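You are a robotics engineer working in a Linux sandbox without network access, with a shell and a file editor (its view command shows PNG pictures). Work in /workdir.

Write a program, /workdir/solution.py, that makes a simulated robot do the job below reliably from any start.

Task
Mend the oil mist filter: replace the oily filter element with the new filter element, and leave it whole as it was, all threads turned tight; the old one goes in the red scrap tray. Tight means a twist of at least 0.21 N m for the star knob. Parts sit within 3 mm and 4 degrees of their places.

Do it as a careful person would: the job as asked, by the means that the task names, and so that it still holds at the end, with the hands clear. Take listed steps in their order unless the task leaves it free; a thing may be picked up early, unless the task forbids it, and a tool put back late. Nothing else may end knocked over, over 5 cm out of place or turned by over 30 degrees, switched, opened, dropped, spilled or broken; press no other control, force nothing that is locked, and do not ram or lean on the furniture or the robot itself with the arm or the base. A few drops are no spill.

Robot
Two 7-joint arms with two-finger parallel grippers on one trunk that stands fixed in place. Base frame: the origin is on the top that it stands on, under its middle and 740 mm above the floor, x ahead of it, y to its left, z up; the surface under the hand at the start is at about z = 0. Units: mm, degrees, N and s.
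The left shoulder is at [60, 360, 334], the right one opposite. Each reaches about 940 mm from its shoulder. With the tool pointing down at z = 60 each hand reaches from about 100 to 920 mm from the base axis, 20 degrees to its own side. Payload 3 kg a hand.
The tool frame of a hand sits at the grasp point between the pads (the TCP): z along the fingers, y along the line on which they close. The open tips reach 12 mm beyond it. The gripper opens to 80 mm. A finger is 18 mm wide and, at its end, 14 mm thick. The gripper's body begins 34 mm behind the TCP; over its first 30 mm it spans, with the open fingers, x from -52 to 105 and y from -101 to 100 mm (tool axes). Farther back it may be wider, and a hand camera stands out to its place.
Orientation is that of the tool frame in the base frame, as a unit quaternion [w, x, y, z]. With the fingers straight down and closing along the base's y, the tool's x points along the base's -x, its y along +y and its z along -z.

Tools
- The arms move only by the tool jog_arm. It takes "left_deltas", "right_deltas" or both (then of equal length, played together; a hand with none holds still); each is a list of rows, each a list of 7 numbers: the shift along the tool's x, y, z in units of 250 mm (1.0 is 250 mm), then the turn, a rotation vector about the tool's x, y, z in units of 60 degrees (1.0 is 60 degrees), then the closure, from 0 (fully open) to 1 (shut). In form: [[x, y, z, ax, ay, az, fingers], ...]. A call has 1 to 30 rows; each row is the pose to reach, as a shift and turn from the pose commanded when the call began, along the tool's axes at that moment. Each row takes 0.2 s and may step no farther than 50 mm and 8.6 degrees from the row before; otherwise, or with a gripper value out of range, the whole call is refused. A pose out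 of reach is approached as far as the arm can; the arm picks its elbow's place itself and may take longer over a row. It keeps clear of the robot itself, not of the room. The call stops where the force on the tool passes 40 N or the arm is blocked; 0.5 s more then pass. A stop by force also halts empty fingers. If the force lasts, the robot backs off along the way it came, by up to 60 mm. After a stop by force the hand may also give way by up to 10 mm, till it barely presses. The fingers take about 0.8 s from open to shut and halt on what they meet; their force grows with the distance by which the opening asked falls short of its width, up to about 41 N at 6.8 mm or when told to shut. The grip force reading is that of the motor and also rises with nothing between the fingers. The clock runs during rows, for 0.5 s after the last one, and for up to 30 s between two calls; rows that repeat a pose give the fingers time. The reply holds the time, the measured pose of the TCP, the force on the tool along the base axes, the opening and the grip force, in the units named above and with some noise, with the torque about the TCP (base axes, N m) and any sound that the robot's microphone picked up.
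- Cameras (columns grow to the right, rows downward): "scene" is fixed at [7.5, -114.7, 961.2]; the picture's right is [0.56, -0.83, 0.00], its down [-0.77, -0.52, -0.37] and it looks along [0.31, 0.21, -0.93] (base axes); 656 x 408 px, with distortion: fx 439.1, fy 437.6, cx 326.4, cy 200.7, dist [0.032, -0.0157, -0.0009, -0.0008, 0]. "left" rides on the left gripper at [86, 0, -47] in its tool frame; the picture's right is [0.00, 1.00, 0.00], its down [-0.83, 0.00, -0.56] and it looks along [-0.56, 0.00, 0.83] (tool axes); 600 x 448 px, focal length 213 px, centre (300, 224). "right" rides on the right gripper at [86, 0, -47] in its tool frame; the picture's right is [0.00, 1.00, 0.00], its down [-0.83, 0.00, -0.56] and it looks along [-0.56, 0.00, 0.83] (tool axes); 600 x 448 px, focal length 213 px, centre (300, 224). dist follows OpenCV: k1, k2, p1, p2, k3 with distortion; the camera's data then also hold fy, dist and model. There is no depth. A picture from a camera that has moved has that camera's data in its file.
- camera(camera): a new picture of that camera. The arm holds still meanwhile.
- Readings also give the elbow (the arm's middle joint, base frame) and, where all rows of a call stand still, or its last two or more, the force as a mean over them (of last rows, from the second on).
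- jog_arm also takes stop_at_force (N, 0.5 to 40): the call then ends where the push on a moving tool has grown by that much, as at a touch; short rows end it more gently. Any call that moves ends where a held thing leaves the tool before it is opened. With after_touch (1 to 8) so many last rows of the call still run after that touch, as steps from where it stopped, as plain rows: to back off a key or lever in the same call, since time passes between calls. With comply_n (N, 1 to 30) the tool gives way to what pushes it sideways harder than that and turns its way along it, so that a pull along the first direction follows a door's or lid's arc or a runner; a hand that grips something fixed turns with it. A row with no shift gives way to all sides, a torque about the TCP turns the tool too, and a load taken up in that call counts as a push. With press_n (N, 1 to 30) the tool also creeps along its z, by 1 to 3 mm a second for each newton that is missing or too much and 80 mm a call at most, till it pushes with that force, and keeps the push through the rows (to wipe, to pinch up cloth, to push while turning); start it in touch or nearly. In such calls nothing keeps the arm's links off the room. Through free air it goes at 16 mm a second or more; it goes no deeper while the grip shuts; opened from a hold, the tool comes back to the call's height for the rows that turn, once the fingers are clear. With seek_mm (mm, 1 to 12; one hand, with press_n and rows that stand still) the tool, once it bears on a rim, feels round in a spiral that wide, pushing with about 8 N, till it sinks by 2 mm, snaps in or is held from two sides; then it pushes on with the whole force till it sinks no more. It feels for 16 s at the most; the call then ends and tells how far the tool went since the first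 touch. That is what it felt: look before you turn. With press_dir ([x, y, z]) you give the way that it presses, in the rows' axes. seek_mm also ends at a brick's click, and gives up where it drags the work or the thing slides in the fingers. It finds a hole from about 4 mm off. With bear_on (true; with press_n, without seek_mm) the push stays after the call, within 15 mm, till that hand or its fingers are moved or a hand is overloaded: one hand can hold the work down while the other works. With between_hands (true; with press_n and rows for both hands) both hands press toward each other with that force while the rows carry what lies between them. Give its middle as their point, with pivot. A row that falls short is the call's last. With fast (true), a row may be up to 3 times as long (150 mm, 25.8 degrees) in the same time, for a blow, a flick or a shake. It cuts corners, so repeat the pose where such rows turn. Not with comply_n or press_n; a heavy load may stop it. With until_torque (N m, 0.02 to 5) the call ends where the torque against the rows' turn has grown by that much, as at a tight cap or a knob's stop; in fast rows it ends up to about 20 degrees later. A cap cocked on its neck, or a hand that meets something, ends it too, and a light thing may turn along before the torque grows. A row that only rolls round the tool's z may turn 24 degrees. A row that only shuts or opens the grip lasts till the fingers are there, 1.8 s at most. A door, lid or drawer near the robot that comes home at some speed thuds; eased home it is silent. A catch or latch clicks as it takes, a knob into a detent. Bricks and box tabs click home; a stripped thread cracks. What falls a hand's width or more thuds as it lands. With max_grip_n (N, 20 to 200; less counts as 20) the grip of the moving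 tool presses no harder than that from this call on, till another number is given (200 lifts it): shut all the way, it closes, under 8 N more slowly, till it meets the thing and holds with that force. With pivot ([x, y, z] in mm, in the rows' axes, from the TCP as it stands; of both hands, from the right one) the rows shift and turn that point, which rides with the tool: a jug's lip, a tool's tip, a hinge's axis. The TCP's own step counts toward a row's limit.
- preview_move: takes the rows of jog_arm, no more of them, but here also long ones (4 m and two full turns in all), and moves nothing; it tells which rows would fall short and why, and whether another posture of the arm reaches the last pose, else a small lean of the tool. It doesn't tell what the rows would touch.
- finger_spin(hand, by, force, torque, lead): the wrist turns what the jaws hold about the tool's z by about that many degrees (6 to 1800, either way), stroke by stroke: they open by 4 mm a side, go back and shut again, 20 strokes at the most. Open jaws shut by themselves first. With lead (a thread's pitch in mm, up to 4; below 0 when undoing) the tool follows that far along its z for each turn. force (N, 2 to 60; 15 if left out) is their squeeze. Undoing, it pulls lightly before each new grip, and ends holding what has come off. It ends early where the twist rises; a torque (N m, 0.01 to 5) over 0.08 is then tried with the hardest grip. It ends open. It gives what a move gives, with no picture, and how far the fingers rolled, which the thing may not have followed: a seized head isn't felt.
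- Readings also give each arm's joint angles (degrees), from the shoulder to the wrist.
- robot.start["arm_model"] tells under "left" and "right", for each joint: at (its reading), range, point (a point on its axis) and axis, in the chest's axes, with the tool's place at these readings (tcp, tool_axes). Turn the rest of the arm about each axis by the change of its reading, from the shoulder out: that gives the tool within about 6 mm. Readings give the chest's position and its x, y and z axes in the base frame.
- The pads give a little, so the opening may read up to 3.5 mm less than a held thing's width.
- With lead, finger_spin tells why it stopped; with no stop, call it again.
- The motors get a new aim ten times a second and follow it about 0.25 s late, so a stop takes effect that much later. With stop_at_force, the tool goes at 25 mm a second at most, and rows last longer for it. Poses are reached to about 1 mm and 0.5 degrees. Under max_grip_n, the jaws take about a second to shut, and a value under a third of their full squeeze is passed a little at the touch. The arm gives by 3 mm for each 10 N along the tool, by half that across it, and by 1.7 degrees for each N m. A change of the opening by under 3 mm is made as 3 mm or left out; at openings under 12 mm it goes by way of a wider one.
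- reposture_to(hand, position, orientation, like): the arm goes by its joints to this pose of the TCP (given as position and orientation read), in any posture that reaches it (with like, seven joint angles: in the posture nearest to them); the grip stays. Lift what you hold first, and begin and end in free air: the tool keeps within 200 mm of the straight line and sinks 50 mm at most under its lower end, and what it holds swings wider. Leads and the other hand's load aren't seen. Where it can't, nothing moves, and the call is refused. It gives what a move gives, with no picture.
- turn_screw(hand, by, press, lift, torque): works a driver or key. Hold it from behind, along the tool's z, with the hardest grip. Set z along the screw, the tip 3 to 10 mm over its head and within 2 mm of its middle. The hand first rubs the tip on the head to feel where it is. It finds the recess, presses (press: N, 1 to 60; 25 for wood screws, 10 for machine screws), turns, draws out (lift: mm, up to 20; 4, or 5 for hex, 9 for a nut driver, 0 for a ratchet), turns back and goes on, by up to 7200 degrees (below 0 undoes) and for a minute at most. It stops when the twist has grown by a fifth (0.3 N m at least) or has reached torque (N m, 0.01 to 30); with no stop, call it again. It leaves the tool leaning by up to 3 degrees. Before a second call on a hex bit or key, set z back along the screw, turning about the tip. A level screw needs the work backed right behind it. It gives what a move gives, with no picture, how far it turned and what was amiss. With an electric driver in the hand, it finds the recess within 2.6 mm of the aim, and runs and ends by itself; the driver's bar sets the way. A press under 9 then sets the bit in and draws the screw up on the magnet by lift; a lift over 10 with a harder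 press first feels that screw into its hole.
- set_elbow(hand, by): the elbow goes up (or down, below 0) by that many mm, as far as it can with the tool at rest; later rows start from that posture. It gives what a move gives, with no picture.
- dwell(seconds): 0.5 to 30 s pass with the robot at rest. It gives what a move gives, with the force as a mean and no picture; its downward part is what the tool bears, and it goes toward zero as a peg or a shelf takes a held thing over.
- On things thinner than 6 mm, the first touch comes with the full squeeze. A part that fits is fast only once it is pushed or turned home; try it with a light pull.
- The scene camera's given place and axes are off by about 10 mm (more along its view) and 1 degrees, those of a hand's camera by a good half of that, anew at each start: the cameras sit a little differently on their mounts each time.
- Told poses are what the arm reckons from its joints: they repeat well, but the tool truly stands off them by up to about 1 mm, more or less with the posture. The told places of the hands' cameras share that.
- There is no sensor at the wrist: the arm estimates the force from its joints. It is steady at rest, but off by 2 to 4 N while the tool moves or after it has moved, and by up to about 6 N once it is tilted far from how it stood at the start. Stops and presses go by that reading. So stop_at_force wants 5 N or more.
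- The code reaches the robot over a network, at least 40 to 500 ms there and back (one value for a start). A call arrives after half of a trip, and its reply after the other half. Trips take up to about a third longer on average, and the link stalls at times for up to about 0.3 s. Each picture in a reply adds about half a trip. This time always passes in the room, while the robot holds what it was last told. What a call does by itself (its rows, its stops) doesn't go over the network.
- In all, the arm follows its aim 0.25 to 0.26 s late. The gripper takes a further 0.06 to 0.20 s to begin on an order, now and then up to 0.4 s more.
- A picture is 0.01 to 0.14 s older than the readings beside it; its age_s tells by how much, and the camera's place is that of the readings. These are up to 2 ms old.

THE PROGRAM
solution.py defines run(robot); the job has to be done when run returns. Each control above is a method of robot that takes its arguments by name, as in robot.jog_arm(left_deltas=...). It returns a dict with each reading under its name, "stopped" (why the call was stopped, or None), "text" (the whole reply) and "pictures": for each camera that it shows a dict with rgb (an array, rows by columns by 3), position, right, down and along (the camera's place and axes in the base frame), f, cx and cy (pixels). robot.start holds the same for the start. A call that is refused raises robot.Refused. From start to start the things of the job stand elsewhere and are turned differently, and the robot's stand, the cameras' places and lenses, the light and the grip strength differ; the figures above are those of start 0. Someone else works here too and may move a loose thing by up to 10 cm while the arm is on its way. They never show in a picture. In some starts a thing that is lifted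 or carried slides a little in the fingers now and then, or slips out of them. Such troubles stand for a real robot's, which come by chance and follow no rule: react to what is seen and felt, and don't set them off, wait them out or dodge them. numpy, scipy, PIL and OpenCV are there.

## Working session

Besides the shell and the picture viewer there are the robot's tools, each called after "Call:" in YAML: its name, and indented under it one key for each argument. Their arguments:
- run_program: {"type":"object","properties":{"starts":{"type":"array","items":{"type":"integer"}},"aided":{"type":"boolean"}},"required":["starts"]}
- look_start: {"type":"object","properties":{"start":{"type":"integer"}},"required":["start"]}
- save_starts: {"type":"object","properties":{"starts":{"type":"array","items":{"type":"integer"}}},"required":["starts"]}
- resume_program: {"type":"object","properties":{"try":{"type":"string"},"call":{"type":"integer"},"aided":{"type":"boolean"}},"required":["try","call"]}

Start 0 reads:
time_s: 0.0
left_position: [452.4, 174.5, 377.8]
left_orientation: [0.0, 0.0, 1.0, -0.001]
left_ft_force: [0.0, 0.0, 0.0]
left_moment: [0.0, 0.0, 0.0]
left_width: 79.9
left_finger_force: 0.1
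left_joint angles: [17.7, -21.8, 6.8, 134.5, 2.8, 67.2, 22.9]
left_elbow: [17.9, 362.9, 657.8]
right_position: [462.7, -145.7, 376.3]
right_orientation: [0.0, 0.0, 1.0, 0.0]
right_ft_force: [0.0, 0.0, 0.0]
right_moment: [0.0, 0.0, 0.0]
right_width: 79.9
right_finger_force: 0.1
right_joint angles: [17.9, -17.8, 9.2, 131.0, 3.1, 66.7, 25.5]
right_elbow: [38.1, -352.9, 660.0]
chest position: [0.0, 0.0, 334.1]
chest axes: [[1.0, 0.0, 0.0], [0.0, 1.0, 0.0], [0.0, 0.0, 1.0]]
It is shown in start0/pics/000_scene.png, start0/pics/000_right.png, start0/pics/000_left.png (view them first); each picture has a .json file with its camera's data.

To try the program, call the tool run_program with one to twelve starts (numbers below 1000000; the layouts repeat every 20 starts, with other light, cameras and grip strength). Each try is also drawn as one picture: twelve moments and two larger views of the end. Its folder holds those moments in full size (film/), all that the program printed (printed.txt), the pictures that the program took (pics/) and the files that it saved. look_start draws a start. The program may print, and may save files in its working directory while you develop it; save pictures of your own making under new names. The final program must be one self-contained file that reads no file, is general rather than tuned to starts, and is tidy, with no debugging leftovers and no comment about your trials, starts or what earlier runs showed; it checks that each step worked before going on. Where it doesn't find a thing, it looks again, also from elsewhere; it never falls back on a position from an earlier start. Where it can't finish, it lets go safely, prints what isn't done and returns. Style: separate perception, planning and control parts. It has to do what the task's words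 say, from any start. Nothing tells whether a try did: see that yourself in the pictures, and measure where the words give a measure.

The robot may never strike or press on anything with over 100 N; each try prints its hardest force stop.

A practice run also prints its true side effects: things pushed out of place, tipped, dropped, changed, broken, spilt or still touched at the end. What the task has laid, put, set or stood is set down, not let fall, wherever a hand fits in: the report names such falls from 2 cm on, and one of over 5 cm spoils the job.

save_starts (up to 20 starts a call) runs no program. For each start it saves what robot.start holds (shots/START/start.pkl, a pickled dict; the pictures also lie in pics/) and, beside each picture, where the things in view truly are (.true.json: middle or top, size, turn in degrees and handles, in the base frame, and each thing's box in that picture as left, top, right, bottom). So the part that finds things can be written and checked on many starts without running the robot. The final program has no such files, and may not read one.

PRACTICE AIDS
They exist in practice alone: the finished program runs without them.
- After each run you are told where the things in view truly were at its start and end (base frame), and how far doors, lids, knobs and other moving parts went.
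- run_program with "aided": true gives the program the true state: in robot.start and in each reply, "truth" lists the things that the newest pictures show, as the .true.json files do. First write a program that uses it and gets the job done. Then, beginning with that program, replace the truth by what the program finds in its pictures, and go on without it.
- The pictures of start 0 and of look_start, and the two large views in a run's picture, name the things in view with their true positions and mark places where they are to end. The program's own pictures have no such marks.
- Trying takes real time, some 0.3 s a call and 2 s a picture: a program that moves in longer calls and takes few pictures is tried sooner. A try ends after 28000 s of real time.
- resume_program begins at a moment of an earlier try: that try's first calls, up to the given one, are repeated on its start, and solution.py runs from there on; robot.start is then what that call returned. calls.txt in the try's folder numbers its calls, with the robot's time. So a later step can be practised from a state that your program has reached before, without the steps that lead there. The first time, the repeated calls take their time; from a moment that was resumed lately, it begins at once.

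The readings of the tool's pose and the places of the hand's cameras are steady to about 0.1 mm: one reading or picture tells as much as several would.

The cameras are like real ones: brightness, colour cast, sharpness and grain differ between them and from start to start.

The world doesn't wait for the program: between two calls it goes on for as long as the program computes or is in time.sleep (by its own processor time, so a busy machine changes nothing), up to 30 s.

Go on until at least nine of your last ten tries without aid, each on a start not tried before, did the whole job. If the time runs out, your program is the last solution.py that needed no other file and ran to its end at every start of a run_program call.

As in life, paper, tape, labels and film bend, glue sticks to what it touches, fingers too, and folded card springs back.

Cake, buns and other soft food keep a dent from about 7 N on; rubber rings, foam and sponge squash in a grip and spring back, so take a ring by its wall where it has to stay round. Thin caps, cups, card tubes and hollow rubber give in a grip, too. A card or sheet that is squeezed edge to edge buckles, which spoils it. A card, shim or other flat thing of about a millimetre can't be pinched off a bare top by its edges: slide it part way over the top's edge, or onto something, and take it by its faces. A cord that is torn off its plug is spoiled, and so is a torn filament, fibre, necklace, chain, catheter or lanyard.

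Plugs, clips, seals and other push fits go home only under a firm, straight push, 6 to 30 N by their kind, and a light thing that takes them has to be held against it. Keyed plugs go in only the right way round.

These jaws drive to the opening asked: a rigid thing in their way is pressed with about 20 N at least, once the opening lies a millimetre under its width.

```bash
cd /workdir; ls -laR . | head -50; cat start0/pics/*.json; nproc; free -g
```

```text
.:
total 16
drwxr-xr-x  4 agent agent 4096 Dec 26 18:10 .
drwxr-xr-x 22 root  root  4096 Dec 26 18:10 ..
drwxr-xr-x  2 agent agent 4096 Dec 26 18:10 pics
drwxr-xr-x  3 agent agent 4096 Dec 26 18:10 start0

./pics:
total 8
drwxr-xr-x 2 agent agent 4096 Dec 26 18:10 .
drwxr-xr-x 4 agent agent 4096 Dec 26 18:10 ..

./start0:
total 12
drwxr-xr-x 3 agent agent 4096 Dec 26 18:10 .
drwxr-xr-x 4 agent agent 4096 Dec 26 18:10 ..
drwxr-xr-x 2 agent agent 4096 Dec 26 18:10 pics

./start0/pics:
total 1176
drwxr-xr-x 2 agent agent   4096 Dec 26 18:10 .
drwxr-xr-x 3 agent agent   4096 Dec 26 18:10 ..
-rw-r--r-- 1 agent agent    193 Jan  1  1970 000_left.json
-rw-r--r-- 1 agent agent 394771 Jan  1  1970 000_left.png
-rw-r--r-- 1 agent agent    194 Jan  1  1970 000_right.json
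-rw-r--r-- 1 agent agent 394313 Jan  1  1970 000_right.png
-rw-r--r-- 1 agent agent    273 Jan  1  1970 000_scene.json
-rw-r--r-- 1 agent agent 387942 Jan  1  1970 000_scene.png
{"position": [367.8, 174.1, 424.8], "right": [0.0002, 1.0, -0.0003], "down": [0.8262, 0.0001, 0.5633], "along": [0.5633, -0.0004, -0.8262], "f": 213.2, "cx": 300.0, "cy": 224.0, "age_s": 0.051}{"position": [377.1, -145.4, 424.1], "right": [0.0004, 1.0, 0.0001], "down": [0.8259, -0.0004, 0.5639], "along": [0.5639, -0.0001, -0.8259], "f": 213.2, "cx": 300.0, "cy": 224.0, "age_s": 0.032}{"position": [7.5, -114.7, 961.2], "right": [0.5581, -0.8298, 0.0], "down": [-0.7698, -0.5178, -0.3731], "along": [0.3096, 0.2082, -0.9278], "f": 439.1, "cx": 326.4, "cy": 200.7, "fy": 437.6, "dist": [0.032, -0.0157, -0.0009, -0.0008, 0], "model": "radial", "age_s": 0.041}2
               total        used        free      shared  buff/cache   available
Mem:               3           0           3           0           0           3
Swap:              0           0           0
```

View /workdir/start0/pics/000_scene.png

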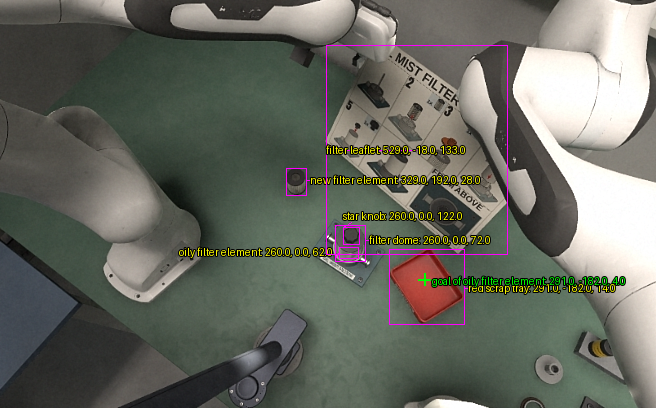

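View /workdir/start0/pics/000_right.png

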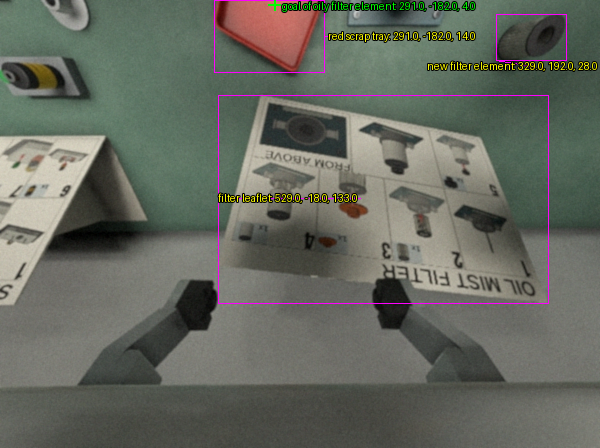

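View /workdir/start0/pics/000_left.png

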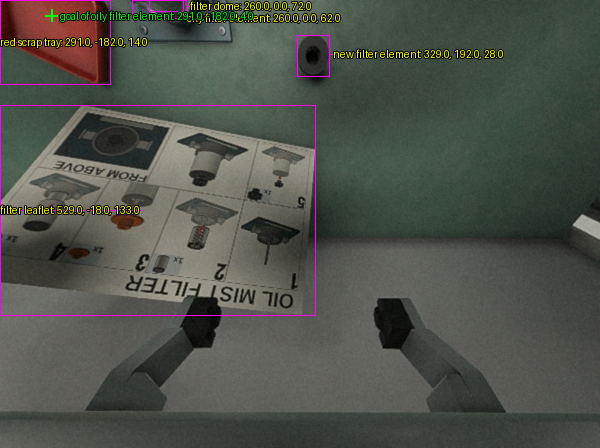

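Call:
save_starts:
  starts: [0,1,2,3,4,5,6,7,8,9,10,11,12,13,14,15,16,17,18,19]

```text
shots/0: start.pkl, pics/000_scene.true.json, pics/000_right.true.json, pics/000_left.true.json
shots/1: start.pkl, pics/000_scene.true.json, pics/000_right.true.json, pics/000_left.true.json
shots/2: start.pkl, pics/000_scene.true.json, pics/000_right.true.json, pics/000_left.true.json
shots/3: start.pkl, pics/000_scene.true.json, pics/000_right.true.json, pics/000_left.true.json
shots/4: start.pkl, pics/000_scene.true.json, pics/000_right.true.json, pics/000_left.true.json
shots/5: start.pkl, pics/000_scene.true.json, pics/000_right.true.json, pics/000_left.true.json
shots/6: start.pkl, pics/000_scene.true.json, pics/000_right.true.json, pics/000_left.true.json
shots/7: start.pkl, pics/000_scene.true.json, pics/000_right.true.json, pics/000_left.true.json
shots/8: start.pkl, pics/000_scene.true.json, pics/000_right.true.json, pics/000_left.true.json
shots/9: start.pkl, pics/000_scene.true.json, pics/000_right.true.json, pics/000_left.true.json
shots/10: start.pkl, pics/000_scene.true.json, pics/000_right.true.json, pics/000_left.true.json
shots/11: start.pkl, pics/000_scene.true.json, pics/000_right.true.json, pics/000_left.true.json
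shots/12: start.pkl, pics/000_scene.true.json, pics/000_right.true.json, pics/000_left.true.json
shots/13: start.pkl, pics/000_scene.true.json, pics/000_right.true.json, pics/000_left.true.json
shots/14: start.pkl, pics/000_scene.true.json, pics/000_right.true.json, pics/000_left.true.json
shots/15: start.pkl, pics/000_scene.true.json, pics/000_right.true.json, pics/000_left.true.json
shots/16: start.pkl, pics/000_scene.true.json, pics/000_right.true.json, pics/000_left.true.json
shots/17: start.pkl, pics/000_scene.true.json, pics/000_right.true.json, pics/000_left.true.json
shots/18: start.pkl, pics/000_scene.true.json, pics/000_right.true.json, pics/000_left.true.json
shots/19: start.pkl, pics/000_scene.true.json, pics/000_right.true.json, pics/000_left.true.json
```

```bash
cd /workdir; ls shots/0 shots/0/pics; cat shots/0/pics/000_scene.true.json; echo; python3 -c "
import pickle
d=pickle.load(open('shots/0/start.pkl','rb'))
for k,v in d.items():
    if k=='pictures':
        for c,p in v.items(): print(c,{a:(b.shape if hasattr(b,'shape') and a=='rgb' else b) for a,b in p.items()})
    else: print(k,repr(v))
"; python3 -V; python3 -c "import cv2,scipy,numpy;print(cv2.__version__,scipy.__version__,numpy.__version__)"; pip list 2>/dev/null
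```

```text
shots/0:
pics
start.pkl

shots/0/pics:
000_left.json
000_left.png
000_left.true.json
000_right.json
000_right.png
000_right.true.json
000_scene.json
000_scene.png
000_scene.true.json
{"time_s": 0.0, "things": [{"name": "new filter element", "centre": [329.0, 192.0, 28.0], "size": [44.0, 44.0, 56.0], "yaw": 135.0, "tilt": 0, "foot_top_z": [0.0, 56.0], "box": [286, 168, 306, 195]}, {"name": "filter dome", "centre": [260.0, 0.0, 72.0], "size": [58.0, 58.0, 76.0], "yaw": -90.0, "tilt": 0, "foot_top_z": [34.0, 110.0], "box": [335, 225, 365, 261]}, {"name": "star knob", "centre": [260.0, 0.0, 122.0], "size": [33.0, 33.0, 26.0], "yaw": -90.0, "tilt": 0, "foot_top_z": [109.0, 135.0], "box": [343, 227, 359, 244]}, {"name": "oily filter element", "centre": [260.0, 0.0, 62.0], "size": [44.0, 44.0, 56.0], "yaw": -90.0, "tilt": 0, "foot_top_z": [34.0, 90.0], "box": [339, 247, 358, 258]}, {"name": "tray", "top": [291.0, -182.0, 4.0], "size": [124.0, 104.0], "yaw": -116.0}, {"name": "filter leaflet", "centre": [529.0, -18.0, 133.0], "size": [420.0, 193.0, 265.0], "yaw": -100.0, "tilt": 0, "foot_top_z": [0.0, 265.0], "box": [326, 45, 507, 254]}, {"name": "red scrap tray", "centre": [291.0, -182.0, 14.0], "size": [130.0, 110.0, 28.0], "yaw": -116.0, "tilt": 0, "foot_top_z": [0.0, 28.0], "box": [389, 249, 464, 324]}]}
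stopped None
text 'time_s: 0.0\nleft_position: [452.4, 174.5, 377.8]\nleft_orientation: [0.0, 0.0, 1.0, -0.001]\nleft_ft_force: [0.0, 0.0, 0.0]\nleft_moment: [0.0, 0.0, 0.0]\nleft_width: 79.9\nleft_finger_force: 0.1\nleft_joint angles: [17.7, -21.8, 6.8, 134.5, 2.8, 67.2, 22.9]\nleft_elbow: [17.9, 362.9, 657.8]\nright_position: [462.7, -145.7, 376.3]\nright_orientation: [0.0, 0.0, 1.0, 0.0]\nright_ft_force: [0.0, 0.0, 0.0]\nright_moment: [0.0, 0.0, 0.0]\nright_width: 79.9\nright_finger_force: 0.1\nright_joint angles: [17.9, -17.8, 9.2, 131.0, 3.1, 66.7, 25.5]\nright_elbow: [38.1, -352.9, 660.0]\nchest position: [0.0, 0.0, 334.1]\nchest axes: [[1.0, 0.0, 0.0], [0.0, 1.0, 0.0], [0.0, 0.0, 1.0]]'
time_s 0.0
left_position [452.4, 174.5, 377.8]
left_orientation [0.0, 0.0, 1.0, -0.001]
left_ft_force [0.0, 0.0, 0.0]
left_moment [0.0, 0.0, 0.0]
left_width 79.9
left_finger_force 0.1
left_joint angles [17.7, -21.8, 6.8, 134.5, 2.8, 67.2, 22.9]
left_elbow [17.9, 362.9, 657.8]
right_position [462.7, -145.7, 376.3]
right_orientation [0.0, 0.0, 1.0, 0.0]
right_ft_force [0.0, 0.0, 0.0]
right_moment [0.0, 0.0, 0.0]
right_width 79.9
right_finger_force 0.1
right_joint angles [17.9, -17.8, 9.2, 131.0, 3.1, 66.7, 25.5]
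right_elbow [38.1, -352.9, 660.0]
chest position [0.0, 0.0, 334.1]
chest axes [[1.0, 0.0, 0.0], [0.0, 1.0, 0.0], [0.0, 0.0, 1.0]]
scene {'position': array([   7.5, -114.7,  961.2]), 'right': array([ 0.5581, -0.8298,  0.    ]), 'down': array([-0.7698, -0.5178, -0.3731]), 'along': array([ 0.3096,  0.2082, -0.9278]), 'f': 439.1, 'cx': 326.4, 'cy': 200.7, 'fy': 437.6, 'dist': array([ 0.032 , -0.0157, -0.0009, -0.0008,  0.    ]), 'model': 'radial', 'age_s': 0.041, 'rgb': (408, 656, 3)}
right {'position': array([ 377.1, -145.4,  424.1]), 'right': array([4.e-04, 1.e+00, 1.e-04]), 'down': array([ 8.259e-01, -4.000e-04,  5.639e-01]), 'along': array([ 5.639e-01, -1.000e-04, -8.259e-01]), 'f': 213.2, 'cx': 300.0, 'cy': 224.0, 'age_s': 0.032, 'rgb': (448, 600, 3)}
left {'position': array([367.8, 174.1, 424.8]), 'right': array([ 2.e-04,  1.e+00, -3.e-04]), 'down': array([8.262e-01, 1.000e-04, 5.633e-01]), 'along': array([ 5.633e-01, -4.000e-04, -8.262e-01]), 'f': 213.2, 'cx': 300.0, 'cy': 224.0, 'age_s': 0.051, 'rgb': (448, 600, 3)}
arm_model {'left': {'at': [17.7, -21.75, 6.81, 134.5, 2.8, 67.15, 22.93], 'range': [[-164.0, 164.0], [-99.0, 99.0], [-164.0, 164.0], [6.0, 174.0], [-164.0, 164.0], [-33.0, 179.0], [-209.0, 119.0]], 'point': [[60.0, 360.0, 0.0], [60.0, 360.0, 0.0], [-51.6, 395.6, 293.5], [17.9, 363.1, 323.9], [371.7, 209.0, 250.6], [371.7, 209.0, 250.6], [452.6, 174.6, 143.6]], 'axis': [[0.0, 0.0, -1.0], [0.304, 0.9527, 0.0], [0.3531, -0.1127, -0.9288], [0.4068, 0.9125, 0.044], [-0.8484, 0.3595, 0.3885], [0.3897, 0.9209, -0.0011], [0.0007, 0.0009, 1.0]], 'slides': [False, False, False, False, False, False, False], 'tcp': [452.6, 174.5, 43.6], 'tool_axes': [[-1.0, 0.0001, 0.0007], [0.0001, 1.0, -0.0009], [-0.0007, -0.0009, -1.0]]}, 'right': {'at': [17.91, -17.84, 9.24, 130.99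, 3.08, 66.67, 25.5], 'range': [[-164.0, 164.0], [-99.0, 99.0], [-164.0, 164.0], [6.0, 174.0], [-164.0, 164.0], [-33.0, 179.0], [-209.0, 119.0]], 'point': [[60.0, -360.0, 0.0], [60.0, -360.0, 0.0], [-32.1, -389.8, 300.8], [37.6, -353.3, 325.8], [383.4, -183.5, 249.3], [383.4, -183.5, 249.3], [462.8, -145.6, 142.3]], 'axis': [[0.0, 0.0, 1.0], [-0.3075, 0.9516, 0.0], [-0.2915, -0.0942, 0.9519], [-0.449, 0.8922, -0.0492], [0.8288, 0.3952, -0.3962], [-0.4304, 0.9026, 0.0001], [-0.0001, 0.0, -1.0]], 'slides': [False, False, False, False, False, False, False], 'tcp': [462.8, -145.6, 42.3], 'tool_axes': [[-1.0, 0.0001, 0.0001], [0.0001, 1.0, 0.0], [-0.0001, 0.0, -1.0]]}}
Python 3.13.15
4.12.0 1.16.1 2.3.5
```

```bash
cd /workdir; python3 -c "
import json
for s in range(20):
    d=json.load(open(f'shots/{s}/pics/000_scene.true.json'))
    print(s)
    L=d if isinstance(d,list) else d.get('things',d)
    for t in L: print('   ',t)
"
```

```text
0
    {'name': 'new filter element', 'centre': [329.0, 192.0, 28.0], 'size': [44.0, 44.0, 56.0], 'yaw': 135.0, 'tilt': 0, 'foot_top_z': [0.0, 56.0], 'box': [286, 168, 306, 195]}
    {'name': 'filter dome', 'centre': [260.0, 0.0, 72.0], 'size': [58.0, 58.0, 76.0], 'yaw': -90.0, 'tilt': 0, 'foot_top_z': [34.0, 110.0], 'box': [335, 225, 365, 261]}
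    {'name': 'star knob', 'centre': [260.0, 0.0, 122.0], 'size': [33.0, 33.0, 26.0], 'yaw': -90.0, 'tilt': 0, 'foot_top_z': [109.0, 135.0], 'box': [343, 227, 359, 244]}
    {'name': 'oily filter element', 'centre': [260.0, 0.0, 62.0], 'size': [44.0, 44.0, 56.0], 'yaw': -90.0, 'tilt': 0, 'foot_top_z': [34.0, 90.0], 'box': [339, 247, 358, 258]}
    {'name': 'tray', 'top': [291.0, -182.0, 4.0], 'size': [124.0, 104.0], 'yaw': -116.0}
    {'name': 'filter leaflet', 'centre': [529.0, -18.0, 133.0], 'size': [420.0, 193.0, 265.0], 'yaw': -100.0, 'tilt': 0, 'foot_top_z': [0.0, 265.0], 'box': [326, 45, 507, 254]}
    {'name': 'red scrap tray', 'centre': [291.0, -182.0, 14.0], 'size': [130.0, 110.0, 28.0], 'yaw': -116.0, 'tilt': 0, 'foot_top_z': [0.0, 28.0], 'box': [389, 249, 464, 324]}
1
    {'name': 'new filter element', 'centre': [197.0, 122.0, 28.0], 'size': [44.0, 44.0, 56.0], 'yaw': 12.0, 'tilt': 0, 'foot_top_z': [0.0, 56.0], 'box': [420, 332, 458, 391]}
    {'name': 'pressure disc', 'centre': [260.0, -100.0, 95.0], 'size': [44.0, 42.0, 20.0], 'yaw': -90.0, 'tilt': 0, 'foot_top_z': [85.0, 105.0], 'box': [394, 246, 421, 255]}
    {'name': 'filter dome', 'centre': [260.0, -100.0, 72.0], 'size': [58.0, 58.0, 76.0], 'yaw': -90.0, 'tilt': 0, 'foot_top_z': [34.0, 110.0], 'box': [389, 234, 426, 285]}
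    {'name': 'star knob', 'centre': [260.0, -100.0, 122.0], 'size': [33.0, 33.0, 26.0], 'yaw': -90.0, 'tilt': 0, 'foot_top_z': [109.0, 135.0], 'box': [397, 222, 418, 241]}
    {'name': 'oily filter element', 'centre': [260.0, -100.0, 62.0], 'size': [44.0, 44.0, 56.0], 'yaw': -90.0, 'tilt': 0, 'foot_top_z': [34.0, 90.0], 'box': [393, 251, 421, 286]}
    {'name': 'filter leaflet', 'centre': [514.0, 33.0, 133.0], 'size': [420.0, 193.0, 265.0], 'yaw': -103.0, 'tilt': 0, 'foot_top_z': [0.0, 265.0], 'box': [69, 134, 347, 410]}
    {'name': 'red scrap tray', 'centre': [254.0, -282.0, 14.0], 'size': [130.0, 110.0, 28.0], 'yaw': -95.0, 'tilt': 0, 'foot_top_z': [0.0, 28.0], 'box': [386, 239, 449, 275]}
    {'name': 'yellow sensor', 'centre': [370.0, -632.0, 46.0], 'size': [32.0, 32.0, 80.0], 'yaw': -90.0, 'tilt': 0, 'foot_top_z': [6.0, 86.0], 'box': [379, 180, 391, 205]}
2
    {'name': 'new filter element', 'centre': [405.0, 126.0, 28.0], 'size': [44.0, 44.0, 56.0], 'yaw': -73.0, 'tilt': 0, 'foot_top_z': [0.0, 56.0], 'box': [269, 154, 287, 177]}
    {'name': 'filter dome', 'centre': [310.0, 50.0, 72.0], 'size': [58.0, 58.0, 76.0], 'yaw': -90.0, 'tilt': 0, 'foot_top_z': [34.0, 110.0], 'box': [288, 184, 313, 216]}
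    {'name': 'star knob', 'centre': [310.0, 50.0, 122.0], 'size': [33.0, 33.0, 26.0], 'yaw': -90.0, 'tilt': 0, 'foot_top_z': [109.0, 135.0], 'box': [293, 187, 308, 202]}
    {'name': 'oily filter element', 'centre': [310.0, 50.0, 62.0], 'size': [44.0, 44.0, 56.0], 'yaw': -90.0, 'tilt': 0, 'foot_top_z': [34.0, 90.0], 'box': [294, 206, 310, 214]}
    {'name': 'tray', 'top': [385.0, -138.0, 4.0], 'size': [124.0, 104.0], 'yaw': -68.0}
    {'name': 'filter leaflet', 'centre': [617.0, 140.0, 133.0], 'size': [420.0, 193.0, 265.0], 'yaw': -88.0, 'tilt': 0, 'foot_top_z': [0.0, 265.0], 'box': [203, 10, 379, 137]}
    {'name': 'red scrap tray', 'centre': [385.0, -138.0, 14.0], 'size': [130.0, 110.0, 28.0], 'yaw': -68.0, 'tilt': 0, 'foot_top_z': [0.0, 28.0], 'box': [351, 164, 411, 217]}
3
    {'name': 'new filter element', 'centre': [307.0, 195.0, 28.0], 'size': [44.0, 44.0, 56.0], 'yaw': -139.0, 'tilt': 0, 'foot_top_z': [0.0, 56.0], 'box': [345, 330, 378, 383]}
    {'name': 'pressure disc', 'centre': [260.0, 0.0, 95.0], 'size': [44.0, 42.0, 20.0], 'yaw': -90.0, 'tilt': 0, 'foot_top_z': [85.0, 105.0], 'box': [420, 256, 448, 266]}
    {'name': 'filter dome', 'centre': [260.0, 0.0, 72.0], 'size': [58.0, 58.0, 76.0], 'yaw': -90.0, 'tilt': 0, 'foot_top_z': [34.0, 110.0], 'box': [413, 241, 454, 296]}
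    {'name': 'star knob', 'centre': [260.0, 0.0, 122.0], 'size': [33.0, 33.0, 26.0], 'yaw': -90.0, 'tilt': 0, 'foot_top_z': [109.0, 135.0], 'box': [425, 231, 446, 251]}
    {'name': 'oily filter element', 'centre': [260.0, 0.0, 62.0], 'size': [44.0, 44.0, 56.0], 'yaw': -90.0, 'tilt': 0, 'foot_top_z': [34.0, 90.0], 'box': [418, 261, 448, 296]}
    {'name': 'filter leaflet', 'centre': [535.0, 60.0, 133.0], 'size': [420.0, 193.0, 265.0], 'yaw': -99.0, 'tilt': 0, 'foot_top_z': [0.0, 265.0], 'box': [126, 113, 374, 377]}
    {'name': 'red scrap tray', 'centre': [296.0, -231.0, 14.0], 'size': [130.0, 110.0, 28.0], 'yaw': -109.0, 'tilt': 0, 'foot_top_z': [0.0, 28.0], 'box': [403, 214, 480, 261]}
    {'name': 'yellow sensor', 'centre': [370.0, -532.0, 46.0], 'size': [32.0, 32.0, 80.0], 'yaw': -90.0, 'tilt': 0, 'foot_top_z': [6.0, 86.0], 'box': [435, 157, 449, 183]}
    {'name': 'adapter flange', 'centre': [285.0, -475.0, 15.0], 'size': [55.0, 55.0, 30.0], 'yaw': -90.0, 'tilt': 0, 'foot_top_z': [0.0, 30.0], 'box': [458, 188, 480, 206]}
    {'name': 'sensor stand', 'centre': [370.0, -560.0, 11.0], 'size': [110.0, 50.0, 22.0], 'yaw': -90.0, 'tilt': 0, 'foot_top_z': [0.0, 22.0], 'box': [428, 171, 457, 193]}
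4
    {'name': 'new filter element', 'centre': [281.0, 253.0, 28.0], 'size': [44.0, 44.0, 56.0], 'yaw': -144.0, 'tilt': 0, 'foot_top_z': [0.0, 56.0], 'box': [362, 331, 397, 385]}
    {'name': 'pressure disc', 'centre': [310.0, 0.0, 95.0], 'size': [44.0, 42.0, 20.0], 'yaw': -90.0, 'tilt': 0, 'foot_top_z': [85.0, 105.0], 'box': [403, 236, 428, 245]}
    {'name': 'filter dome', 'centre': [310.0, 0.0, 72.0], 'size': [58.0, 58.0, 76.0], 'yaw': -90.0, 'tilt': 0, 'foot_top_z': [34.0, 110.0], 'box': [397, 223, 433, 271]}
    {'name': 'star knob', 'centre': [310.0, 0.0, 122.0], 'size': [33.0, 33.0, 26.0], 'yaw': -90.0, 'tilt': 0, 'foot_top_z': [109.0, 135.0], 'box': [408, 214, 427, 232]}
    {'name': 'oily filter element', 'centre': [310.0, 0.0, 62.0], 'size': [44.0, 44.0, 56.0], 'yaw': -90.0, 'tilt': 0, 'foot_top_z': [34.0, 90.0], 'box': [401, 240, 428, 272]}
    {'name': 'tray', 'top': [289.0, -189.0, 4.0], 'size': [124.0, 104.0], 'yaw': -127.0}
    {'name': 'filter leaflet', 'centre': [607.0, -47.0, 133.0], 'size': [420.0, 193.0, 265.0], 'yaw': -92.0, 'tilt': 0, 'foot_top_z': [0.0, 265.0], 'box': [186, 101, 366, 298]}
5
    {'name': 'new filter element', 'centre': [171.0, -122.0, 28.0], 'size': [44.0, 44.0, 56.0], 'yaw': -160.0, 'tilt': 0, 'foot_top_z': [0.0, 56.0], 'box': [300, 246, 306, 273]}
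    {'name': 'pressure disc', 'centre': [310.0, -100.0, 95.0], 'size': [44.0, 42.0, 20.0], 'yaw': -90.0, 'tilt': 0, 'foot_top_z': [85.0, 105.0], 'box': [339, 226, 356, 231]}
    {'name': 'filter dome', 'centre': [310.0, -100.0, 72.0], 'size': [58.0, 58.0, 76.0], 'yaw': -90.0, 'tilt': 0, 'foot_top_z': [34.0, 110.0], 'box': [336, 219, 360, 251]}
    {'name': 'star knob', 'centre': [310.0, -100.0, 122.0], 'size': [33.0, 33.0, 26.0], 'yaw': -90.0, 'tilt': 0, 'foot_top_z': [109.0, 135.0], 'box': [342, 210, 355, 223]}
    {'name': 'oily filter element', 'centre': [310.0, -100.0, 62.0], 'size': [44.0, 44.0, 56.0], 'yaw': -90.0, 'tilt': 0, 'foot_top_z': [34.0, 90.0], 'box': [339, 230, 356, 251]}
    {'name': 'tray', 'top': [252.0, -298.0, 4.0], 'size': [124.0, 104.0], 'yaw': -80.0}
    {'name': 'filter leaflet', 'centre': [615.0, -125.0, 133.0], 'size': [420.0, 193.0, 265.0], 'yaw': -93.0, 'tilt': 0, 'foot_top_z': [0.0, 265.0], 'box': [395, 149, 537, 286]}
    {'name': 'yellow sensor', 'centre': [420.0, -632.0, 46.0], 'size': [32.0, 32.0, 80.0], 'yaw': -90.0, 'tilt': 0, 'foot_top_z': [6.0, 86.0], 'box': [503, 303, 525, 345]}
    {'name': 'adapter flange', 'centre': [335.0, -575.0, 15.0], 'size': [55.0, 55.0, 30.0], 'yaw': -90.0, 'tilt': 0, 'foot_top_z': [0.0, 30.0], 'box': [435, 325, 467, 351]}
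    {'name': 'vent stopper', 'centre': [420.0, -692.0, 24.0], 'size': [18.0, 18.0, 28.0], 'yaw': -90.0, 'tilt': 0, 'foot_top_z': [10.0, 38.0], 'box': [530, 345, 542, 359]}
    {'name': 'sensor stand', 'centre': [420.0, -660.0, 11.0], 'size': [110.0, 50.0, 22.0], 'yaw': -90.0, 'tilt': 0, 'foot_top_z': [0.0, 22.0], 'box': [490, 333, 558, 378]}
    {'name': 'centring ring', 'centre': [245.0, -580.0, 5.0], 'size': [51.0, 49.0, 10.0], 'yaw': -90.0, 'tilt': 0, 'foot_top_z': [0.0, 10.0], 'box': [391, 340, 420, 357]}
6
    {'name': 'new filter element', 'centre': [164.0, 195.0, 28.0], 'size': [44.0, 44.0, 56.0], 'yaw': -46.0, 'tilt': 0, 'foot_top_z': [0.0, 56.0], 'box': [296, 257, 308, 294]}
    {'name': 'pressure disc', 'centre': [260.0, 100.0, 95.0], 'size': [44.0, 42.0, 20.0], 'yaw': -90.0, 'tilt': 0, 'foot_top_z': [85.0, 105.0], 'box': [358, 243, 383, 251]}
    {'name': 'filter dome', 'centre': [260.0, 100.0, 72.0], 'size': [58.0, 58.0, 76.0], 'yaw': -90.0, 'tilt': 0, 'foot_top_z': [34.0, 110.0], 'box': [354, 230, 387, 278]}
    {'name': 'star knob', 'centre': [260.0, 100.0, 122.0], 'size': [33.0, 33.0, 26.0], 'yaw': -90.0, 'tilt': 0, 'foot_top_z': [109.0, 135.0], 'box': [361, 219, 380, 238]}
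    {'name': 'oily filter element', 'centre': [260.0, 100.0, 62.0], 'size': [44.0, 44.0, 56.0], 'yaw': -90.0, 'tilt': 0, 'foot_top_z': [34.0, 90.0], 'box': [357, 247, 383, 278]}
    {'name': 'tray', 'top': [149.0, -49.0, 4.0], 'size': [124.0, 104.0], 'yaw': -62.0}
    {'name': 'filter leaflet', 'centre': [524.0, 59.0, 133.0], 'size': [420.0, 193.0, 265.0], 'yaw': -96.0, 'tilt': 0, 'foot_top_z': [0.0, 265.0], 'box': [370, 112, 578, 308]}
7
    {'name': 'new filter element', 'centre': [421.0, 133.0, 28.0], 'size': [44.0, 44.0, 56.0], 'yaw': -171.0, 'tilt': 0, 'foot_top_z': [0.0, 56.0], 'box': [299, 302, 329, 349]}
    {'name': 'pressure disc', 'centre': [310.0, 50.0, 95.0], 'size': [44.0, 42.0, 20.0], 'yaw': -90.0, 'tilt': 0, 'foot_top_z': [85.0, 105.0], 'box': [390, 275, 419, 285]}
    {'name': 'filter dome', 'centre': [310.0, 50.0, 72.0], 'size': [58.0, 58.0, 76.0], 'yaw': -90.0, 'tilt': 0, 'foot_top_z': [34.0, 110.0], 'box': [384, 262, 425, 319]}
    {'name': 'star knob', 'centre': [310.0, 50.0, 122.0], 'size': [33.0, 33.0, 26.0], 'yaw': -90.0, 'tilt': 0, 'foot_top_z': [109.0, 135.0], 'box': [395, 249, 417, 270]}
    {'name': 'oily filter element', 'centre': [310.0, 50.0, 62.0], 'size': [44.0, 44.0, 56.0], 'yaw': -90.0, 'tilt': 0, 'foot_top_z': [34.0, 90.0], 'box': [389, 281, 419, 319]}
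    {'name': 'tray', 'top': [306.0, -141.0, 4.0], 'size': [124.0, 104.0], 'yaw': -106.0}
    {'name': 'filter leaflet', 'centre': [610.0, 64.0, 133.0], 'size': [420.0, 193.0, 265.0], 'yaw': -94.0, 'tilt': 0, 'foot_top_z': [0.0, 265.0], 'box': [94, 145, 343, 370]}
    {'name': 'red scrap tray', 'centre': [306.0, -141.0, 14.0], 'size': [130.0, 110.0, 28.0], 'yaw': -106.0, 'tilt': 0, 'foot_top_z': [0.0, 28.0], 'box': [417, 270, 482, 314]}
8
    {'name': 'new filter element', 'centre': [352.0, 80.0, 28.0], 'size': [44.0, 44.0, 56.0], 'yaw': -5.0, 'tilt': 0, 'foot_top_z': [0.0, 56.0], 'box': [281, 225, 298, 251]}
    {'name': 'pressure disc', 'centre': [260.0, -50.0, 95.0], 'size': [44.0, 42.0, 20.0], 'yaw': -90.0, 'tilt': 0, 'foot_top_z': [85.0, 105.0], 'box': [254, 231, 274, 237]}
    {'name': 'filter dome', 'centre': [260.0, -50.0, 72.0], 'size': [58.0, 58.0, 76.0], 'yaw': -90.0, 'tilt': 0, 'foot_top_z': [34.0, 110.0], 'box': [250, 222, 277, 259]}
    {'name': 'star knob', 'centre': [260.0, -50.0, 122.0], 'size': [33.0, 33.0, 26.0], 'yaw': -90.0, 'tilt': 0, 'foot_top_z': [109.0, 135.0], 'box': [256, 213, 271, 227]}
    {'name': 'oily filter element', 'centre': [260.0, -50.0, 62.0], 'size': [44.0, 44.0, 56.0], 'yaw': -90.0, 'tilt': 0, 'foot_top_z': [34.0, 90.0], 'box': [254, 235, 274, 259]}
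    {'name': 'tray', 'top': [240.0, -254.0, 4.0], 'size': [124.0, 104.0], 'yaw': -106.0}
    {'name': 'filter leaflet', 'centre': [543.0, -97.0, 133.0], 'size': [420.0, 193.0, 265.0], 'yaw': -77.0, 'tilt': 0, 'foot_top_z': [0.0, 265.0], 'box': [308, 140, 483, 311]}
    {'name': 'red scrap tray', 'centre': [240.0, -254.0, 14.0], 'size': [130.0, 110.0, 28.0], 'yaw': -106.0, 'tilt': 0, 'foot_top_z': [0.0, 28.0], 'box': [242, 285, 304, 328]}
    {'name': 'yellow sensor', 'centre': [370.0, -582.0, 46.0], 'size': [32.0, 32.0, 80.0], 'yaw': -90.0, 'tilt': 0, 'foot_top_z': [6.0, 86.0], 'box': [402, 347, 428, 396]}
9
    {'name': 'new filter element', 'centre': [178.0, 112.0, 28.0], 'size': [44.0, 44.0, 56.0], 'yaw': 49.0, 'tilt': 0, 'foot_top_z': [0.0, 56.0], 'box': [301, 295, 326, 309]}
    {'name': 'pressure disc', 'centre': [310.0, 100.0, 95.0], 'size': [44.0, 42.0, 20.0], 'yaw': -90.0, 'tilt': 0, 'foot_top_z': [85.0, 105.0], 'box': [352, 253, 378, 261]}
    {'name': 'filter dome', 'centre': [310.0, 100.0, 72.0], 'size': [58.0, 58.0, 76.0], 'yaw': -90.0, 'tilt': 0, 'foot_top_z': [34.0, 110.0], 'box': [348, 242, 383, 292]}
    {'name': 'star knob', 'centre': [310.0, 100.0, 122.0], 'size': [33.0, 33.0, 26.0], 'yaw': -90.0, 'tilt': 0, 'foot_top_z': [109.0, 135.0], 'box': [355, 229, 375, 248]}
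    {'name': 'oily filter element', 'centre': [310.0, 100.0, 62.0], 'size': [44.0, 44.0, 56.0], 'yaw': -90.0, 'tilt': 0, 'foot_top_z': [34.0, 90.0], 'box': [352, 258, 378, 292]}
    {'name': 'tray', 'top': [225.0, -61.0, 4.0], 'size': [124.0, 104.0], 'yaw': -96.0}
    {'name': 'filter leaflet', 'centre': [581.0, 79.0, 133.0], 'size': [420.0, 193.0, 265.0], 'yaw': -103.0, 'tilt': 0, 'foot_top_z': [0.0, 265.0], 'box': [339, 135, 565, 311]}
    {'name': 'red scrap tray', 'centre': [225.0, -61.0, 14.0], 'size': [130.0, 110.0, 28.0], 'yaw': -96.0, 'tilt': 0, 'foot_top_z': [0.0, 28.0], 'box': [373, 313, 493, 385]}
10
    {'name': 'new filter element', 'centre': [311.0, 206.0, 28.0], 'size': [44.0, 44.0, 56.0], 'yaw': 84.0, 'tilt': 0, 'foot_top_z': [0.0, 56.0], 'box': [275, 164, 292, 186]}
    {'name': 'filter dome', 'centre': [310.0, 50.0, 72.0], 'size': [58.0, 58.0, 76.0], 'yaw': -90.0, 'tilt': 0, 'foot_top_z': [34.0, 110.0], 'box': [326, 162, 346, 190]}
    {'name': 'star knob', 'centre': [310.0, 50.0, 122.0], 'size': [33.0, 33.0, 26.0], 'yaw': -90.0, 'tilt': 0, 'foot_top_z': [109.0, 135.0], 'box': [330, 161, 342, 174]}
    {'name': 'oily filter element', 'centre': [310.0, 50.0, 62.0], 'size': [44.0, 44.0, 56.0], 'yaw': -90.0, 'tilt': 0, 'foot_top_z': [34.0, 90.0], 'box': [328, 179, 343, 189]}
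    {'name': 'tray', 'top': [273.0, -182.0, 4.0], 'size': [124.0, 104.0], 'yaw': -71.0}
    {'name': 'filter leaflet', 'centre': [524.0, 159.0, 133.0], 'size': [420.0, 193.0, 265.0], 'yaw': -93.0, 'tilt': 0, 'foot_top_z': [0.0, 265.0], 'box': [236, 34, 393, 161]}
11
    {'name': 'pressure disc', 'centre': [310.0, 50.0, 95.0], 'size': [44.0, 42.0, 20.0], 'yaw': -90.0, 'tilt': 0, 'foot_top_z': [85.0, 105.0], 'box': [290, 248, 313, 256]}
    {'name': 'filter dome', 'centre': [310.0, 50.0, 72.0], 'size': [58.0, 58.0, 76.0], 'yaw': -90.0, 'tilt': 0, 'foot_top_z': [34.0, 110.0], 'box': [286, 237, 317, 283]}
    {'name': 'star knob', 'centre': [310.0, 50.0, 122.0], 'size': [33.0, 33.0, 26.0], 'yaw': -90.0, 'tilt': 0, 'foot_top_z': [109.0, 135.0], 'box': [292, 226, 310, 243]}
    {'name': 'oily filter element', 'centre': [310.0, 50.0, 62.0], 'size': [44.0, 44.0, 56.0], 'yaw': -90.0, 'tilt': 0, 'foot_top_z': [34.0, 90.0], 'box': [290, 253, 313, 283]}
    {'name': 'tray', 'top': [354.0, -164.0, 4.0], 'size': [124.0, 104.0], 'yaw': -116.0}
    {'name': 'filter leaflet', 'centre': [604.0, 108.0, 133.0], 'size': [420.0, 193.0, 265.0], 'yaw': -87.0, 'tilt': 0, 'foot_top_z': [0.0, 265.0], 'box': [343, 127, 529, 315]}
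    {'name': 'yellow sensor', 'centre': [420.0, -482.0, 46.0], 'size': [32.0, 32.0, 80.0], 'yaw': -90.0, 'tilt': 0, 'foot_top_z': [6.0, 86.0]}
12
    {'name': 'new filter element', 'centre': [279.0, 225.0, 28.0], 'size': [44.0, 44.0, 56.0], 'yaw': 133.0, 'tilt': 0, 'foot_top_z': [0.0, 56.0], 'box': [321, 338, 358, 399]}
    {'name': 'pressure disc', 'centre': [310.0, 0.0, 95.0], 'size': [44.0, 42.0, 20.0], 'yaw': -90.0, 'tilt': 0, 'foot_top_z': [85.0, 105.0], 'box': [324, 255, 351, 264]}
    {'name': 'filter dome', 'centre': [310.0, 0.0, 72.0], 'size': [58.0, 58.0, 76.0], 'yaw': -90.0, 'tilt': 0, 'foot_top_z': [34.0, 110.0], 'box': [319, 243, 356, 294]}
    {'name': 'star knob', 'centre': [310.0, 0.0, 122.0], 'size': [33.0, 33.0, 26.0], 'yaw': -90.0, 'tilt': 0, 'foot_top_z': [109.0, 135.0], 'box': [327, 230, 348, 249]}
    {'name': 'oily filter element', 'centre': [310.0, 0.0, 62.0], 'size': [44.0, 44.0, 56.0], 'yaw': -90.0, 'tilt': 0, 'foot_top_z': [34.0, 90.0], 'box': [324, 261, 351, 295]}
    {'name': 'filter leaflet', 'centre': [581.0, -80.0, 133.0], 'size': [420.0, 193.0, 265.0], 'yaw': -103.0, 'tilt': 0, 'foot_top_z': [0.0, 265.0], 'box': [66, 134, 291, 345]}
13
    {'name': 'new filter element', 'centre': [152.0, 116.0, 28.0], 'size': [44.0, 44.0, 56.0], 'yaw': 7.0, 'tilt': 0, 'foot_top_z': [0.0, 56.0], 'box': [286, 263, 304, 283]}
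    {'name': 'filter dome', 'centre': [260.0, 100.0, 72.0], 'size': [58.0, 58.0, 76.0], 'yaw': -90.0, 'tilt': 0, 'foot_top_z': [34.0, 110.0], 'box': [271, 220, 295, 247]}
    {'name': 'star knob', 'centre': [260.0, 100.0, 122.0], 'size': [33.0, 33.0, 26.0], 'yaw': -90.0, 'tilt': 0, 'foot_top_z': [109.0, 135.0], 'box': [275, 222, 287, 234]}
    {'name': 'oily filter element', 'centre': [260.0, 100.0, 62.0], 'size': [44.0, 44.0, 56.0], 'yaw': -90.0, 'tilt': 0, 'foot_top_z': [34.0, 90.0], 'box': [278, 235, 292, 245]}
    {'name': 'tray', 'top': [272.0, -139.0, 4.0], 'size': [124.0, 104.0], 'yaw': -85.0}
    {'name': 'filter leaflet', 'centre': [483.0, -38.0, 133.0], 'size': [420.0, 193.0, 265.0], 'yaw': -93.0, 'tilt': 0, 'foot_top_z': [0.0, 265.0], 'box': [204, 75, 367, 213]}
14
    {'name': 'new filter element', 'centre': [130.0, 67.0, 28.0], 'size': [44.0, 44.0, 56.0], 'yaw': -55.0, 'tilt': 0, 'foot_top_z': [0.0, 56.0], 'box': [297, 295, 316, 322]}
    {'name': 'filter dome', 'centre': [260.0, -50.0, 72.0], 'size': [58.0, 58.0, 76.0], 'yaw': -90.0, 'tilt': 0, 'foot_top_z': [34.0, 110.0], 'box': [289, 220, 313, 253]}
    {'name': 'star knob', 'centre': [260.0, -50.0, 122.0], 'size': [33.0, 33.0, 26.0], 'yaw': -90.0, 'tilt': 0, 'foot_top_z': [109.0, 135.0], 'box': [294, 218, 308, 232]}
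    {'name': 'oily filter element', 'centre': [260.0, -50.0, 62.0], 'size': [44.0, 44.0, 56.0], 'yaw': -90.0, 'tilt': 0, 'foot_top_z': [34.0, 90.0], 'box': [293, 237, 310, 251]}
    {'name': 'tray', 'top': [196.0, -245.0, 4.0], 'size': [124.0, 104.0], 'yaw': -81.0}
    {'name': 'filter leaflet', 'centre': [453.0, -45.0, 133.0], 'size': [420.0, 193.0, 265.0], 'yaw': -93.0, 'tilt': 0, 'foot_top_z': [0.0, 265.0], 'box': [185, 96, 328, 279]}
    {'name': 'yellow sensor', 'centre': [370.0, -582.0, 46.0], 'size': [32.0, 32.0, 80.0], 'yaw': -90.0, 'tilt': 0, 'foot_top_z': [6.0, 86.0], 'box': [383, 111, 396, 130]}
15
    {'name': 'new filter element', 'centre': [342.0, 266.0, 28.0], 'size': [44.0, 44.0, 56.0], 'yaw': -14.0, 'tilt': 0, 'foot_top_z': [0.0, 56.0], 'box': [237, 241, 259, 277]}
    {'name': 'pressure disc', 'centre': [310.0, 100.0, 95.0], 'size': [44.0, 42.0, 20.0], 'yaw': -90.0, 'tilt': 0, 'foot_top_z': [85.0, 105.0], 'box': [248, 269, 275, 279]}
    {'name': 'filter dome', 'centre': [310.0, 100.0, 72.0], 'size': [58.0, 58.0, 76.0], 'yaw': -90.0, 'tilt': 0, 'foot_top_z': [34.0, 110.0], 'box': [243, 254, 281, 308]}
    {'name': 'star knob', 'centre': [310.0, 100.0, 122.0], 'size': [33.0, 33.0, 26.0], 'yaw': -90.0, 'tilt': 0, 'foot_top_z': [109.0, 135.0], 'box': [251, 244, 270, 264]}
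    {'name': 'oily filter element', 'centre': [310.0, 100.0, 62.0], 'size': [44.0, 44.0, 56.0], 'yaw': -90.0, 'tilt': 0, 'foot_top_z': [34.0, 90.0], 'box': [248, 273, 277, 308]}
    {'name': 'filter leaflet', 'centre': [536.0, -12.0, 133.0], 'size': [420.0, 193.0, 265.0], 'yaw': -72.0, 'tilt': 0, 'foot_top_z': [0.0, 265.0], 'box': [289, 138, 572, 406]}
16
    {'name': 'new filter element', 'centre': [452.0, 185.0, 28.0], 'size': [44.0, 44.0, 56.0], 'yaw': -118.0, 'tilt': 0, 'foot_top_z': [0.0, 56.0], 'box': [91, 308, 124, 353]}
    {'name': 'pressure disc', 'centre': [310.0, -50.0, 95.0], 'size': [44.0, 42.0, 20.0], 'yaw': -90.0, 'tilt': 0, 'foot_top_z': [85.0, 105.0], 'box': [269, 280, 296, 290]}
    {'name': 'filter dome', 'centre': [310.0, -50.0, 72.0], 'size': [58.0, 58.0, 76.0], 'yaw': -90.0, 'tilt': 0, 'foot_top_z': [34.0, 110.0], 'box': [264, 269, 302, 322]}
    {'name': 'star knob', 'centre': [310.0, -50.0, 122.0], 'size': [33.0, 33.0, 26.0], 'yaw': -90.0, 'tilt': 0, 'foot_top_z': [109.0, 135.0], 'box': [272, 256, 292, 275]}
    {'name': 'oily filter element', 'centre': [310.0, -50.0, 62.0], 'size': [44.0, 44.0, 56.0], 'yaw': -90.0, 'tilt': 0, 'foot_top_z': [34.0, 90.0], 'box': [269, 286, 297, 322]}
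    {'name': 'filter leaflet', 'centre': [525.0, -117.0, 133.0], 'size': [420.0, 193.0, 265.0], 'yaw': -77.0, 'tilt': 0, 'foot_top_z': [0.0, 265.0], 'box': [135, 156, 360, 342]}
    {'name': 'yellow sensor', 'centre': [420.0, -582.0, 46.0], 'size': [32.0, 32.0, 80.0], 'yaw': -90.0, 'tilt': 0, 'foot_top_z': [6.0, 86.0], 'box': [449, 231, 463, 260]}
    {'name': 'adapter flange', 'centre': [335.0, -525.0, 15.0], 'size': [55.0, 55.0, 30.0], 'yaw': -90.0, 'tilt': 0, 'foot_top_z': [0.0, 30.0], 'box': [454, 265, 481, 284]}
    {'name': 'sensor stand', 'centre': [420.0, -610.0, 11.0], 'size': [110.0, 50.0, 22.0], 'yaw': -90.0, 'tilt': 0, 'foot_top_z': [0.0, 22.0], 'box': [440, 251, 487, 271]}
    {'name': 'vent stopper', 'centre': [420.0, -642.0, 24.0], 'size': [18.0, 18.0, 28.0], 'yaw': -90.0, 'tilt': 0, 'foot_top_z': [10.0, 38.0], 'box': [469, 246, 477, 254]}
17
    {'name': 'new filter element', 'centre': [240.0, 143.0, 28.0], 'size': [44.0, 44.0, 56.0], 'yaw': -111.0, 'tilt': 0, 'foot_top_z': [0.0, 56.0], 'box': [266, 278, 286, 299]}
    {'name': 'filter dome', 'centre': [310.0, 50.0, 72.0], 'size': [58.0, 58.0, 76.0], 'yaw': -90.0, 'tilt': 0, 'foot_top_z': [34.0, 110.0], 'box': [260, 223, 287, 253]}
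    {'name': 'star knob', 'centre': [310.0, 50.0, 122.0], 'size': [33.0, 33.0, 26.0], 'yaw': -90.0, 'tilt': 0, 'foot_top_z': [109.0, 135.0], 'box': [264, 225, 278, 240]}
    {'name': 'oily filter element', 'centre': [310.0, 50.0, 62.0], 'size': [44.0, 44.0, 56.0], 'yaw': -90.0, 'tilt': 0, 'foot_top_z': [34.0, 90.0], 'box': [269, 240, 285, 250]}
    {'name': 'tray', 'top': [230.0, -125.0, 4.0], 'size': [124.0, 104.0], 'yaw': -92.0}
    {'name': 'filter leaflet', 'centre': [551.0, -83.0, 133.0], 'size': [420.0, 193.0, 265.0], 'yaw': -93.0, 'tilt': 0, 'foot_top_z': [0.0, 265.0], 'box': [143, 37, 309, 237]}
    {'name': 'yellow sensor', 'centre': [420.0, -482.0, 46.0], 'size': [32.0, 32.0, 80.0], 'yaw': -90.0, 'tilt': 0, 'foot_top_z': [6.0, 86.0], 'box': [347, 66, 359, 87]}
18
    {'name': 'new filter element', 'centre': [230.0, 82.0, 28.0], 'size': [44.0, 44.0, 56.0], 'yaw': 135.0, 'tilt': 0, 'foot_top_z': [0.0, 56.0], 'box': [232, 265, 253, 296]}
    {'name': 'pressure disc', 'centre': [210.0, -50.0, 95.0], 'size': [44.0, 42.0, 20.0], 'yaw': -90.0, 'tilt': 0, 'foot_top_z': [85.0, 105.0], 'box': [287, 240, 306, 246]}
    {'name': 'filter dome', 'centre': [210.0, -50.0, 72.0], 'size': [58.0, 58.0, 76.0], 'yaw': -90.0, 'tilt': 0, 'foot_top_z': [34.0, 110.0], 'box': [283, 233, 310, 269]}
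    {'name': 'star knob', 'centre': [210.0, -50.0, 122.0], 'size': [33.0, 33.0, 26.0], 'yaw': -90.0, 'tilt': 0, 'foot_top_z': [109.0, 135.0], 'box': [289, 223, 304, 236]}
    {'name': 'oily filter element', 'centre': [210.0, -50.0, 62.0], 'size': [44.0, 44.0, 56.0], 'yaw': -90.0, 'tilt': 0, 'foot_top_z': [34.0, 90.0], 'box': [287, 244, 307, 269]}
    {'name': 'tray', 'top': [72.0, -161.0, 4.0], 'size': [124.0, 104.0], 'yaw': -89.0}
    {'name': 'filter leaflet', 'centre': [473.0, 18.0, 133.0], 'size': [420.0, 193.0, 265.0], 'yaw': -81.0, 'tilt': 0, 'foot_top_z': [0.0, 265.0], 'box': [132, 155, 292, 287]}
    {'name': 'yellow sensor', 'centre': [320.0, -582.0, 46.0], 'size': [32.0, 32.0, 80.0], 'yaw': -90.0, 'tilt': 0, 'foot_top_z': [6.0, 86.0], 'box': [411, 211, 415, 233]}
19
    {'name': 'new filter element', 'centre': [220.0, 158.0, 28.0], 'size': [44.0, 44.0, 56.0], 'yaw': 49.0, 'tilt': 0, 'foot_top_z': [0.0, 56.0], 'box': [322, 233, 328, 250]}
    {'name': 'pressure disc', 'centre': [310.0, 50.0, 95.0], 'size': [44.0, 42.0, 20.0], 'yaw': -90.0, 'tilt': 0, 'foot_top_z': [85.0, 105.0], 'box': [345, 231, 356, 235]}
    {'name': 'filter dome', 'centre': [310.0, 50.0, 72.0], 'size': [58.0, 58.0, 76.0], 'yaw': -90.0, 'tilt': 0, 'foot_top_z': [34.0, 110.0], 'box': [343, 227, 359, 247]}
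    {'name': 'star knob', 'centre': [310.0, 50.0, 122.0], 'size': [33.0, 33.0, 26.0], 'yaw': -90.0, 'tilt': 0, 'foot_top_z': [109.0, 135.0], 'box': [347, 221, 356, 229]}
    {'name': 'oily filter element', 'centre': [310.0, 50.0, 62.0], 'size': [44.0, 44.0, 56.0], 'yaw': -90.0, 'tilt': 0, 'foot_top_z': [34.0, 90.0], 'box': [345, 234, 356, 248]}
    {'name': 'tray', 'top': [181.0, -93.0, 4.0], 'size': [124.0, 104.0], 'yaw': -68.0}
    {'name': 'filter leaflet', 'centre': [552.0, 153.0, 133.0], 'size': [420.0, 193.0, 265.0], 'yaw': -71.0, 'tilt': 0, 'foot_top_z': [0.0, 265.0], 'box': [356, 171, 455, 263]}
```

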